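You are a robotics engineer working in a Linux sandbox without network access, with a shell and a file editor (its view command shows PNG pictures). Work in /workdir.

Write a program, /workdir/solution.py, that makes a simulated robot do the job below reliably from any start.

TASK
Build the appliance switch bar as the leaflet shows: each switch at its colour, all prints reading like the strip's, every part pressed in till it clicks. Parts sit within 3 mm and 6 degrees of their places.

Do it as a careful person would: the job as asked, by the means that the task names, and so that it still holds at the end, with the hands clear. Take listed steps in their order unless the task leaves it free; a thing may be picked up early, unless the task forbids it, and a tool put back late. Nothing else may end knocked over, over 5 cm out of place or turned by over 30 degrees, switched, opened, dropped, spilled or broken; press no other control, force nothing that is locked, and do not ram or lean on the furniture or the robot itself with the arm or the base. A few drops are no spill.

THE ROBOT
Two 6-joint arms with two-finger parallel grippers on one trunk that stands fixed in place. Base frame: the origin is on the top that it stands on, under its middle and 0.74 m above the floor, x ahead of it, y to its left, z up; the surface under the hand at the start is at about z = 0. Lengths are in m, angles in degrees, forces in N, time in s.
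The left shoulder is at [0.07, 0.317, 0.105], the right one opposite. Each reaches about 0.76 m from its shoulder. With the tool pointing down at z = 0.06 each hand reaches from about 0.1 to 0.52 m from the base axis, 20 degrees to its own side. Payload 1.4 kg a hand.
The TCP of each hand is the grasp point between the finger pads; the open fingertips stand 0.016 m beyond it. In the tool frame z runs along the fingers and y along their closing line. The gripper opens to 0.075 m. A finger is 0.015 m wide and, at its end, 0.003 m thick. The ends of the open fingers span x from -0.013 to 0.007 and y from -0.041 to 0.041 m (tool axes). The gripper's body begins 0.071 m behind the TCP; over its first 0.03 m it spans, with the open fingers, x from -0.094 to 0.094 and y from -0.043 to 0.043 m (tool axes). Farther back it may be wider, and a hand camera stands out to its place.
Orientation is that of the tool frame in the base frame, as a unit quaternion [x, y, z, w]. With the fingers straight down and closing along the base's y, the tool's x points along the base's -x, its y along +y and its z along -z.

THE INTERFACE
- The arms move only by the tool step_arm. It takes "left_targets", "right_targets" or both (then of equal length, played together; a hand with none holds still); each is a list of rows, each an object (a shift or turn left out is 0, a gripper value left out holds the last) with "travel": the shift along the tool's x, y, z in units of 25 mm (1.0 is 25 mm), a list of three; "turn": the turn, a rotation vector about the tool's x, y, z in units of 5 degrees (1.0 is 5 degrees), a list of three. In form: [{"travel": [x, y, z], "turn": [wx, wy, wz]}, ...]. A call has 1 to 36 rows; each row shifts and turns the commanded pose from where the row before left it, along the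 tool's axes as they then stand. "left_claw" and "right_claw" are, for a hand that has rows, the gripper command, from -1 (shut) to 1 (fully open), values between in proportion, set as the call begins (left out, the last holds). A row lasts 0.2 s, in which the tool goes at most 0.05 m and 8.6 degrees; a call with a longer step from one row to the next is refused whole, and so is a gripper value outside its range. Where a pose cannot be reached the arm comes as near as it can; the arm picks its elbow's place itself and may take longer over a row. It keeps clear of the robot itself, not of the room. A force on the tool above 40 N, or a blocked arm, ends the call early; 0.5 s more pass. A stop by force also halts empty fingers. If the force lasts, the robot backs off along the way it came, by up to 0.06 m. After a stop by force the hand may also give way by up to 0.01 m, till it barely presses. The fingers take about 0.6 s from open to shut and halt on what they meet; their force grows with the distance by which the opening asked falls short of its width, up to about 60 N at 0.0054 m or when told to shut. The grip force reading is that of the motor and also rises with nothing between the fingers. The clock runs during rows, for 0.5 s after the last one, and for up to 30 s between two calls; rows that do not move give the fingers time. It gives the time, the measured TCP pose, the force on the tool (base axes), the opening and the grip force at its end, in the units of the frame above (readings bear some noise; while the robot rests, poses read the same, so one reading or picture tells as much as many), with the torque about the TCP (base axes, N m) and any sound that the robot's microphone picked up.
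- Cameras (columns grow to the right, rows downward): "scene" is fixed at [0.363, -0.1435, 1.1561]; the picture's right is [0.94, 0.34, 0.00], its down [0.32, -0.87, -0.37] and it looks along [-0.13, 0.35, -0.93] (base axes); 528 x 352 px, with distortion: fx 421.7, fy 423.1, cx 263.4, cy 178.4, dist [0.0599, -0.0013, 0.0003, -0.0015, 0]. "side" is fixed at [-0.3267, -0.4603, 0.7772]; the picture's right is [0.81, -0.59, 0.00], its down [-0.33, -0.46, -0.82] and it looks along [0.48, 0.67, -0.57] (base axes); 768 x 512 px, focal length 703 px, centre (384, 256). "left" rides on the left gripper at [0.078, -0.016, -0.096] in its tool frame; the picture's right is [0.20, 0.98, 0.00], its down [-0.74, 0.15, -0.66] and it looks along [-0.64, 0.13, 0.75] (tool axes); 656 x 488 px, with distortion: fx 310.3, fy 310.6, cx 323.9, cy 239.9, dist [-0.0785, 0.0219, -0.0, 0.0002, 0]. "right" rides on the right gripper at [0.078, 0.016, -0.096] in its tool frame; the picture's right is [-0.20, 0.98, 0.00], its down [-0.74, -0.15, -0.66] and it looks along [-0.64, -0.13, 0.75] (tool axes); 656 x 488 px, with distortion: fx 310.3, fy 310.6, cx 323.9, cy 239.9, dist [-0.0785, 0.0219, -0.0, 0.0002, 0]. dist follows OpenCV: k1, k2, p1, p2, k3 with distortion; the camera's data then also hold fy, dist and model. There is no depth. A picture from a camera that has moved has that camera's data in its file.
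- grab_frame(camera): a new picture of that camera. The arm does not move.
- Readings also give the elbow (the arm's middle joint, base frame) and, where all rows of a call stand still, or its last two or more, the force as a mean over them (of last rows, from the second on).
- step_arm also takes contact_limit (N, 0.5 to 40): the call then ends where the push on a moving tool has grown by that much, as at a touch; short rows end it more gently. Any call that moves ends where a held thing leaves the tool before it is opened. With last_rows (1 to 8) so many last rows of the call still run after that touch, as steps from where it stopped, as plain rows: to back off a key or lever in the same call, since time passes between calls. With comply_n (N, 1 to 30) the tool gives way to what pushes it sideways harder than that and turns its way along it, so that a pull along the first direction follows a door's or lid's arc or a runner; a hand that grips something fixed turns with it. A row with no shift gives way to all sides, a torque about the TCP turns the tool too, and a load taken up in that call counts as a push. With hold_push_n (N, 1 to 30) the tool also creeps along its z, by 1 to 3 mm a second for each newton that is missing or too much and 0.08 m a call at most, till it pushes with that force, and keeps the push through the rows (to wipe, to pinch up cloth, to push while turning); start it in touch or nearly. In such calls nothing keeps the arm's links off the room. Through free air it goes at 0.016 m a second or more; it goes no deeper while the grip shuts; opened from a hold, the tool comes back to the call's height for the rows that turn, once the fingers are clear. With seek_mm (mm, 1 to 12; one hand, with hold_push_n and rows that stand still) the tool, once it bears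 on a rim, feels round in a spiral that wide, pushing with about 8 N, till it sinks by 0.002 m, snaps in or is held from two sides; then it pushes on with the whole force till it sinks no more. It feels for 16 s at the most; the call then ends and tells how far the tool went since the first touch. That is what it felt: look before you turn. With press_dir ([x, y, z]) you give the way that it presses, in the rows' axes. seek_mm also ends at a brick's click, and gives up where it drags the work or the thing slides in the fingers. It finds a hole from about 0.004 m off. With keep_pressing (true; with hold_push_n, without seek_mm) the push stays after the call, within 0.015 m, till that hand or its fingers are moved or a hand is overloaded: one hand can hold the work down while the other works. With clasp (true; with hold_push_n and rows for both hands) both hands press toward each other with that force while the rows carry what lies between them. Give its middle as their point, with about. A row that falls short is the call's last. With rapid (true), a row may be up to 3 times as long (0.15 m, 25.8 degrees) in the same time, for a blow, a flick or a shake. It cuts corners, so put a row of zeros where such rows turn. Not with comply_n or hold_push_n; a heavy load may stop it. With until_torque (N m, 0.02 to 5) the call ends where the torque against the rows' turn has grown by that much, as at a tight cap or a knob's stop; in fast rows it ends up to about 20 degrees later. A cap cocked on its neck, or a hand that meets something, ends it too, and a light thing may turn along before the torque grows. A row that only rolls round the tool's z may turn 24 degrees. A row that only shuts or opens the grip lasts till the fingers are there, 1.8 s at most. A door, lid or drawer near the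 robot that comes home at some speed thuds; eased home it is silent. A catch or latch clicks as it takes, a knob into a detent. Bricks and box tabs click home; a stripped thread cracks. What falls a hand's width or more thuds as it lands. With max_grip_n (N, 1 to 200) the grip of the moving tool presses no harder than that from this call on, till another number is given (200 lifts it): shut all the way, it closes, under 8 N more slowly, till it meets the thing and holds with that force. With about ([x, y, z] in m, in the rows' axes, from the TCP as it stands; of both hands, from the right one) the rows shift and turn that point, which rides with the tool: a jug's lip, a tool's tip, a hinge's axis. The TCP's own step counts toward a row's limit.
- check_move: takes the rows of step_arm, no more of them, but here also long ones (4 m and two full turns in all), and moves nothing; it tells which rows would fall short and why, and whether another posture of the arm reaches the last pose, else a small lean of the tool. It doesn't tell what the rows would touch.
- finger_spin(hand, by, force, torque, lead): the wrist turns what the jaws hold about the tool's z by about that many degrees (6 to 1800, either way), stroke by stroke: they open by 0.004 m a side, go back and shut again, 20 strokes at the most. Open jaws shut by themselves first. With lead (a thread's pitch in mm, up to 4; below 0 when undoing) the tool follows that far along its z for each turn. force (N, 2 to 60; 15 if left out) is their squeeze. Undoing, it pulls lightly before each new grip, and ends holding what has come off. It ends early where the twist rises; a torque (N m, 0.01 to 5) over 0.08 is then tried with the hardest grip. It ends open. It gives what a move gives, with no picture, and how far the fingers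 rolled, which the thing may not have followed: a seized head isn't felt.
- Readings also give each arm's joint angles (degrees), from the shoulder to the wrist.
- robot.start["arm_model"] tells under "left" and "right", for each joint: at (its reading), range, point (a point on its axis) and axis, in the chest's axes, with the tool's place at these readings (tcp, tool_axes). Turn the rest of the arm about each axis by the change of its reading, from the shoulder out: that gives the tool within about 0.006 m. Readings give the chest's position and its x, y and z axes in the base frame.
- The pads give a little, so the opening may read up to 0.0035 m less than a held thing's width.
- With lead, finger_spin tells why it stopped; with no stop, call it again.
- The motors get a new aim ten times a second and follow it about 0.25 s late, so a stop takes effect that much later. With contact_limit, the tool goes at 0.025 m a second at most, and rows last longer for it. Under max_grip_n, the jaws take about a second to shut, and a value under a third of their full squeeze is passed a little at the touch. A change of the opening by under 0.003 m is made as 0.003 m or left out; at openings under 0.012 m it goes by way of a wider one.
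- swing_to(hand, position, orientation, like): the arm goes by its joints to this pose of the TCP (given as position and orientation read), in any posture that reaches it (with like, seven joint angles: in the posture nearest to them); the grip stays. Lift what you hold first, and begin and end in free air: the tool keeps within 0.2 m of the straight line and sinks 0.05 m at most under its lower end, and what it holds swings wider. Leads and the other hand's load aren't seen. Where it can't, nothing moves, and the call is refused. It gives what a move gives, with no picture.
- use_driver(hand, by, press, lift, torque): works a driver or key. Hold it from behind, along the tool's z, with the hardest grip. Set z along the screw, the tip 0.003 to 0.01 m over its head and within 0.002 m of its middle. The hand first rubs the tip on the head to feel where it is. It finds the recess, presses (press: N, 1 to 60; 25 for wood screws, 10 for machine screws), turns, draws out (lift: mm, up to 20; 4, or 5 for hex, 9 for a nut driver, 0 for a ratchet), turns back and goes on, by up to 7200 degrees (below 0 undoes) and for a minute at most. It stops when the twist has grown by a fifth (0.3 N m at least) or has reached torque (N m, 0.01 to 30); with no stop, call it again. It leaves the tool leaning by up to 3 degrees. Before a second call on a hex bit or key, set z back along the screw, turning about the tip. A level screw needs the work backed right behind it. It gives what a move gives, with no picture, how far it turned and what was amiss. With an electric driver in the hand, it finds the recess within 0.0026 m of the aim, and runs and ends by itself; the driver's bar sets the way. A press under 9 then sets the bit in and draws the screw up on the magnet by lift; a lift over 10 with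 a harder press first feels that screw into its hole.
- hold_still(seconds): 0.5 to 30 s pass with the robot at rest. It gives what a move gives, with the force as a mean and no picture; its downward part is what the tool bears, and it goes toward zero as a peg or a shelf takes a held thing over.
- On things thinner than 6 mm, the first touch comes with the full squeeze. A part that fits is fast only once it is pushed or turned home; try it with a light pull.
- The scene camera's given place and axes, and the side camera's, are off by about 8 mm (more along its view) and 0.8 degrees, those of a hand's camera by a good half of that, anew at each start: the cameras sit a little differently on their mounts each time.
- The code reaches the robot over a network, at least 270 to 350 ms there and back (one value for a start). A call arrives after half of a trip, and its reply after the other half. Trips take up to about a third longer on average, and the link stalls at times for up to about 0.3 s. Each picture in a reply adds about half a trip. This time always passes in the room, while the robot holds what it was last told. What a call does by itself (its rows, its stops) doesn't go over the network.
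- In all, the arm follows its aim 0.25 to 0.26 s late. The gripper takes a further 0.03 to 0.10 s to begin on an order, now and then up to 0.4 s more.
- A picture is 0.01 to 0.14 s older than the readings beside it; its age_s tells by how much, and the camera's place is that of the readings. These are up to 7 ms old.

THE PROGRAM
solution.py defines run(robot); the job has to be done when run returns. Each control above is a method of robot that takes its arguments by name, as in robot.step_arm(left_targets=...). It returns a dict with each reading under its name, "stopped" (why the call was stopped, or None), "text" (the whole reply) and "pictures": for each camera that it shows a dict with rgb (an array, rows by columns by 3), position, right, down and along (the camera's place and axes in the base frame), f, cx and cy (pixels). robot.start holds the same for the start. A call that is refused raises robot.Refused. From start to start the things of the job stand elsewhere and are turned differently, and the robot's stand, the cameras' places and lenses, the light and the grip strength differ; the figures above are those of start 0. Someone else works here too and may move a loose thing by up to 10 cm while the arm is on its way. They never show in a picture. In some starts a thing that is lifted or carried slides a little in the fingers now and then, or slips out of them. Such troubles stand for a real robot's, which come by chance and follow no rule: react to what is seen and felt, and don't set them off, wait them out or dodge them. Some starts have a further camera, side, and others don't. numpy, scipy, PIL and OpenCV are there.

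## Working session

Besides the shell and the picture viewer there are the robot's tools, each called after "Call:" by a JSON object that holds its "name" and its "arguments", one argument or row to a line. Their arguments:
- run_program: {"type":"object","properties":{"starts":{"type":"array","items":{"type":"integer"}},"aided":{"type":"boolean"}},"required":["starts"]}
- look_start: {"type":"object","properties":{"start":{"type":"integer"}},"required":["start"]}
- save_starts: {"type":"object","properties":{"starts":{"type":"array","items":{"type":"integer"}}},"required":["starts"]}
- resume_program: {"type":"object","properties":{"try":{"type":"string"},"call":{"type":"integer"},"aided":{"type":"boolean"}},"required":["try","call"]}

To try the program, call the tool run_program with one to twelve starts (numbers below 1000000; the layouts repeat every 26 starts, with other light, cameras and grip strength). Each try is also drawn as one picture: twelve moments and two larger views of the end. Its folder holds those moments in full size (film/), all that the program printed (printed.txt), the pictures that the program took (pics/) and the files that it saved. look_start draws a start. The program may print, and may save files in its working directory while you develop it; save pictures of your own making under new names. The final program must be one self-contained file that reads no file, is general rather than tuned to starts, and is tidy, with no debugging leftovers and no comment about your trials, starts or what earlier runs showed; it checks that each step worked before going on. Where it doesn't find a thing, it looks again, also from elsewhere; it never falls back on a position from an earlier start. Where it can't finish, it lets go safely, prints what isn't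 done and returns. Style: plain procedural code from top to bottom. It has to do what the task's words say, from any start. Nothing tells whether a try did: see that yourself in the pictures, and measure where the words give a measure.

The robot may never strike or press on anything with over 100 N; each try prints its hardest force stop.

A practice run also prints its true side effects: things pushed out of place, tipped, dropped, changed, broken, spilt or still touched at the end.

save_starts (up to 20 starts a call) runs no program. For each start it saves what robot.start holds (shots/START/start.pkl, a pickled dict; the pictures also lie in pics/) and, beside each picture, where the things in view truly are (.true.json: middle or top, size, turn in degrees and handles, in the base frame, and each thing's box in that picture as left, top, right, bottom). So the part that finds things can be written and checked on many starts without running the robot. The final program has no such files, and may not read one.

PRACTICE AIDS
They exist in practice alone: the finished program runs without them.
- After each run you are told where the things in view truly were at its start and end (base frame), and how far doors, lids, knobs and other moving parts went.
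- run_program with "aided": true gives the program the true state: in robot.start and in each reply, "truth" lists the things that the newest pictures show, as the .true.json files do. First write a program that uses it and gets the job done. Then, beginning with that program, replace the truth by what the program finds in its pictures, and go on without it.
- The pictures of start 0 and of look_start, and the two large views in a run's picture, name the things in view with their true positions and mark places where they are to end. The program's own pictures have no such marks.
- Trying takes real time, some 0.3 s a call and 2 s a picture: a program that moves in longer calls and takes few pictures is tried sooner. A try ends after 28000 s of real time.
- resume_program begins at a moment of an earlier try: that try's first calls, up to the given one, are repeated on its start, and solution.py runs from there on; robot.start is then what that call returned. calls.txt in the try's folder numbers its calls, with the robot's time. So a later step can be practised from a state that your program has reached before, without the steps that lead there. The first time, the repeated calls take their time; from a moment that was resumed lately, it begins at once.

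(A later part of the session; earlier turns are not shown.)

View /workdir/v/a.png

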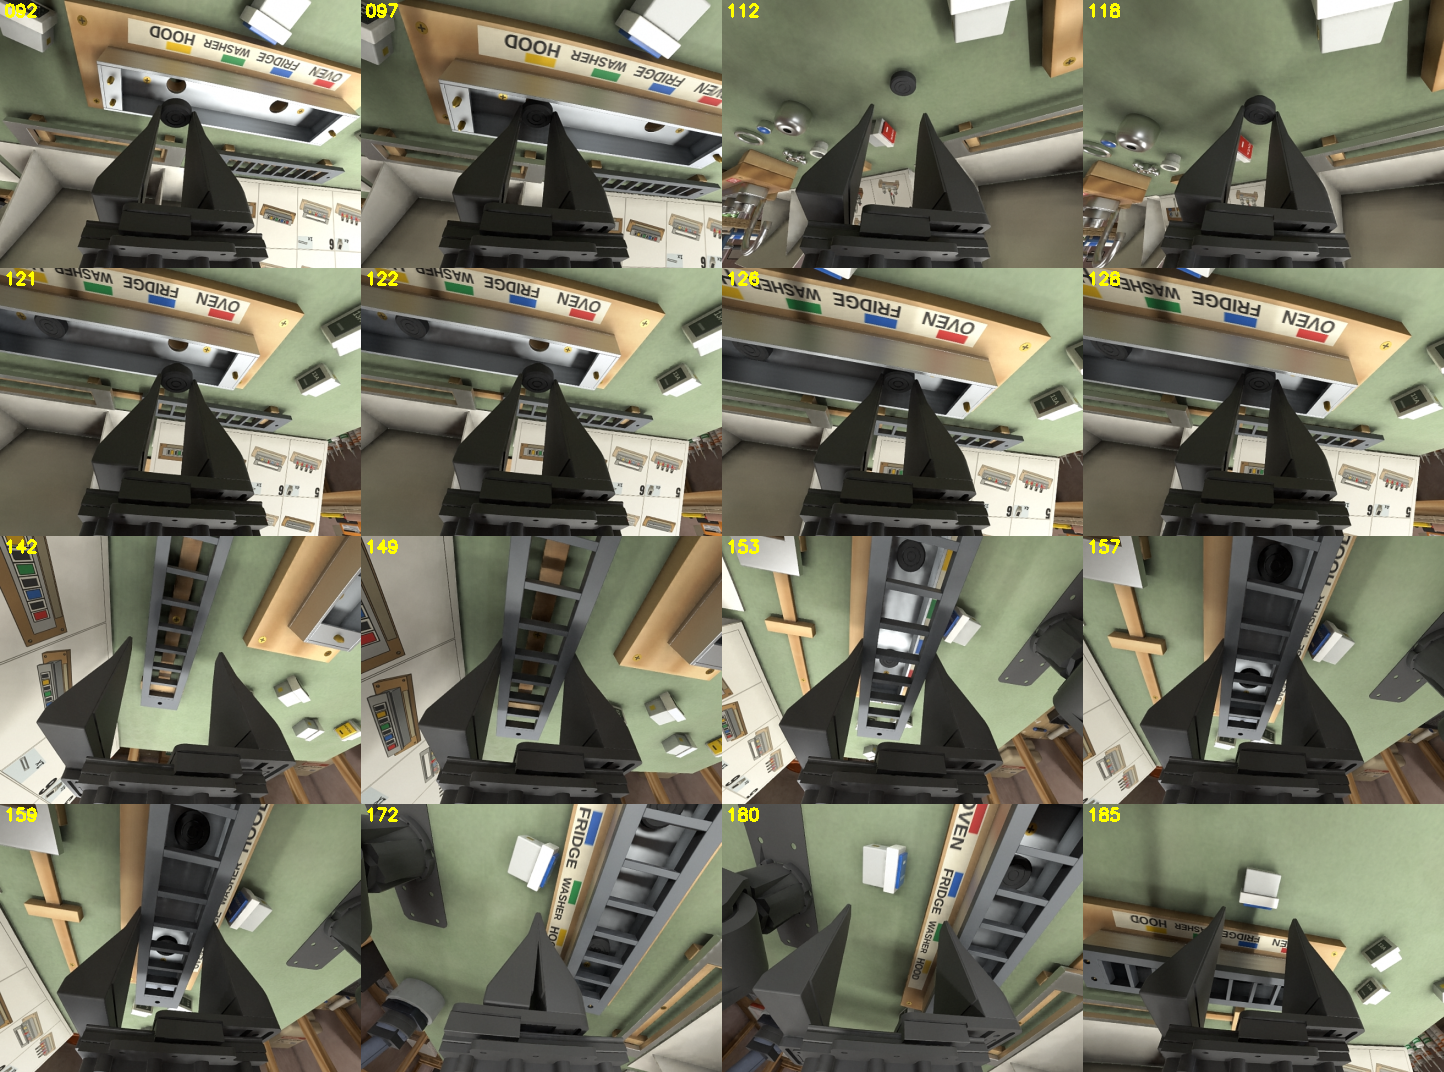

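View /workdir/v/b.png

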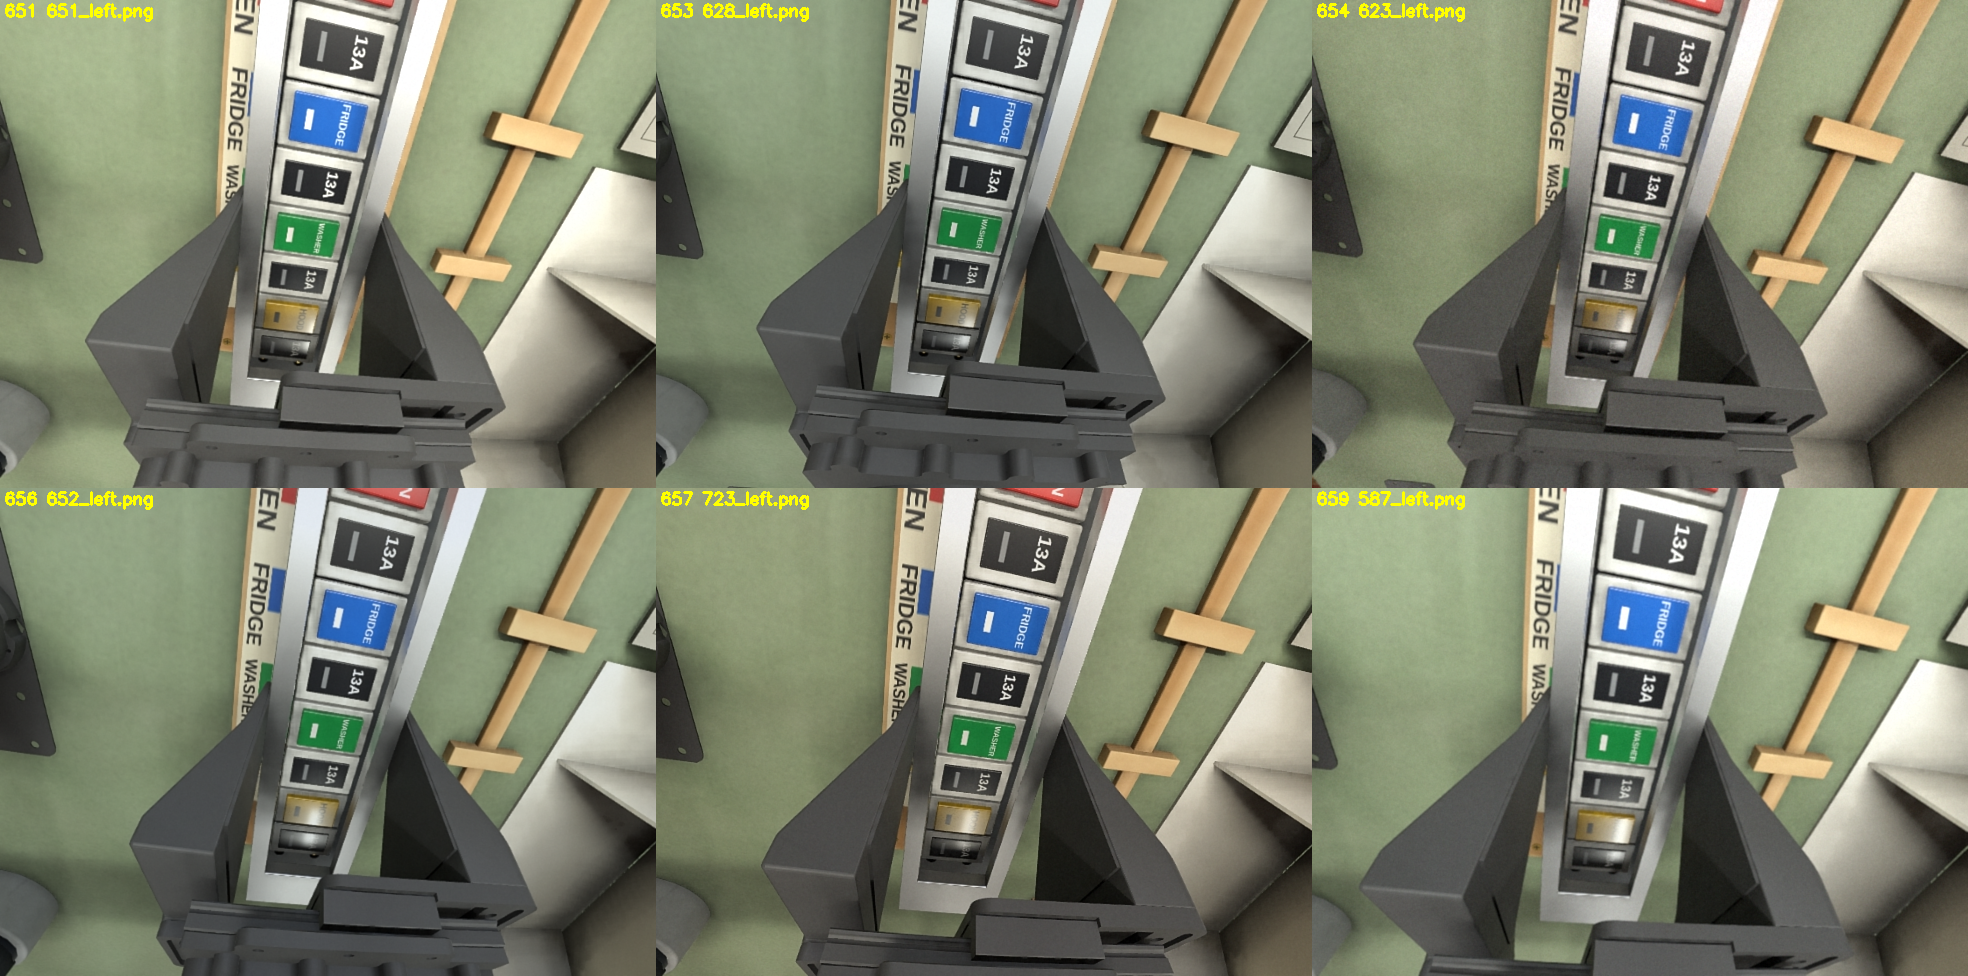

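View /workdir/v/c.png

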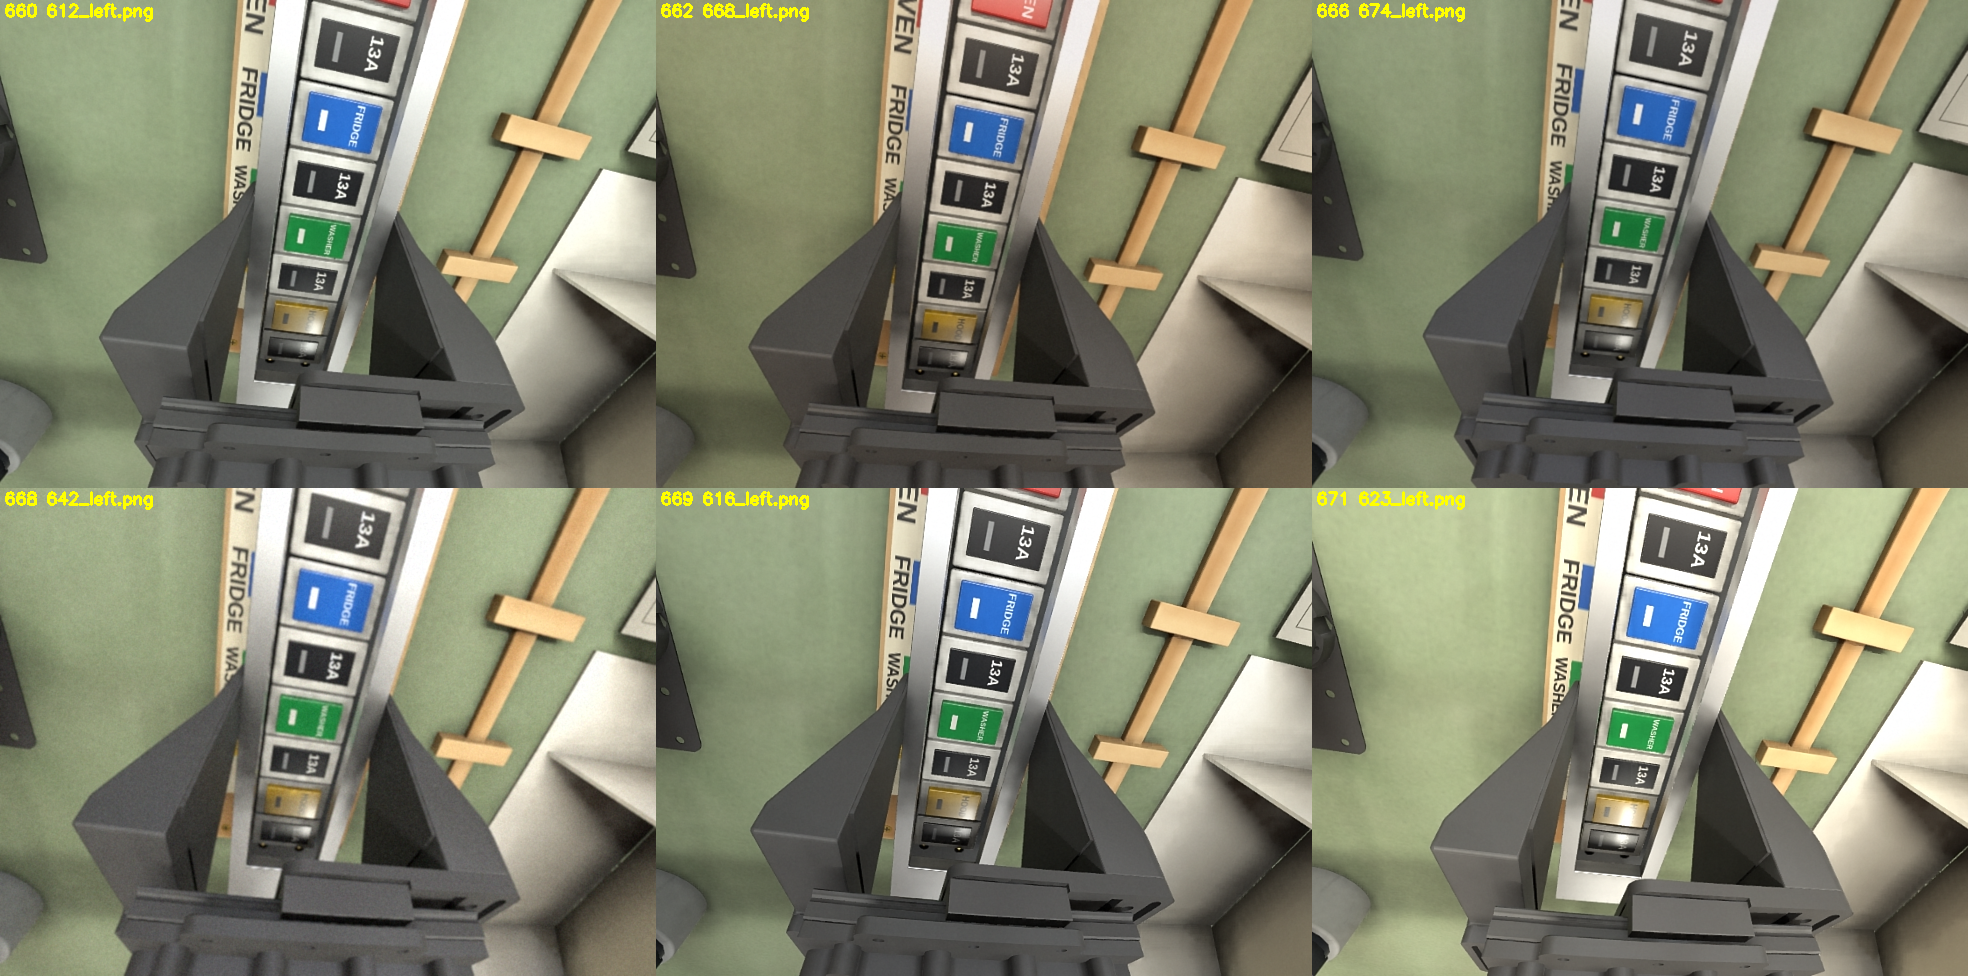

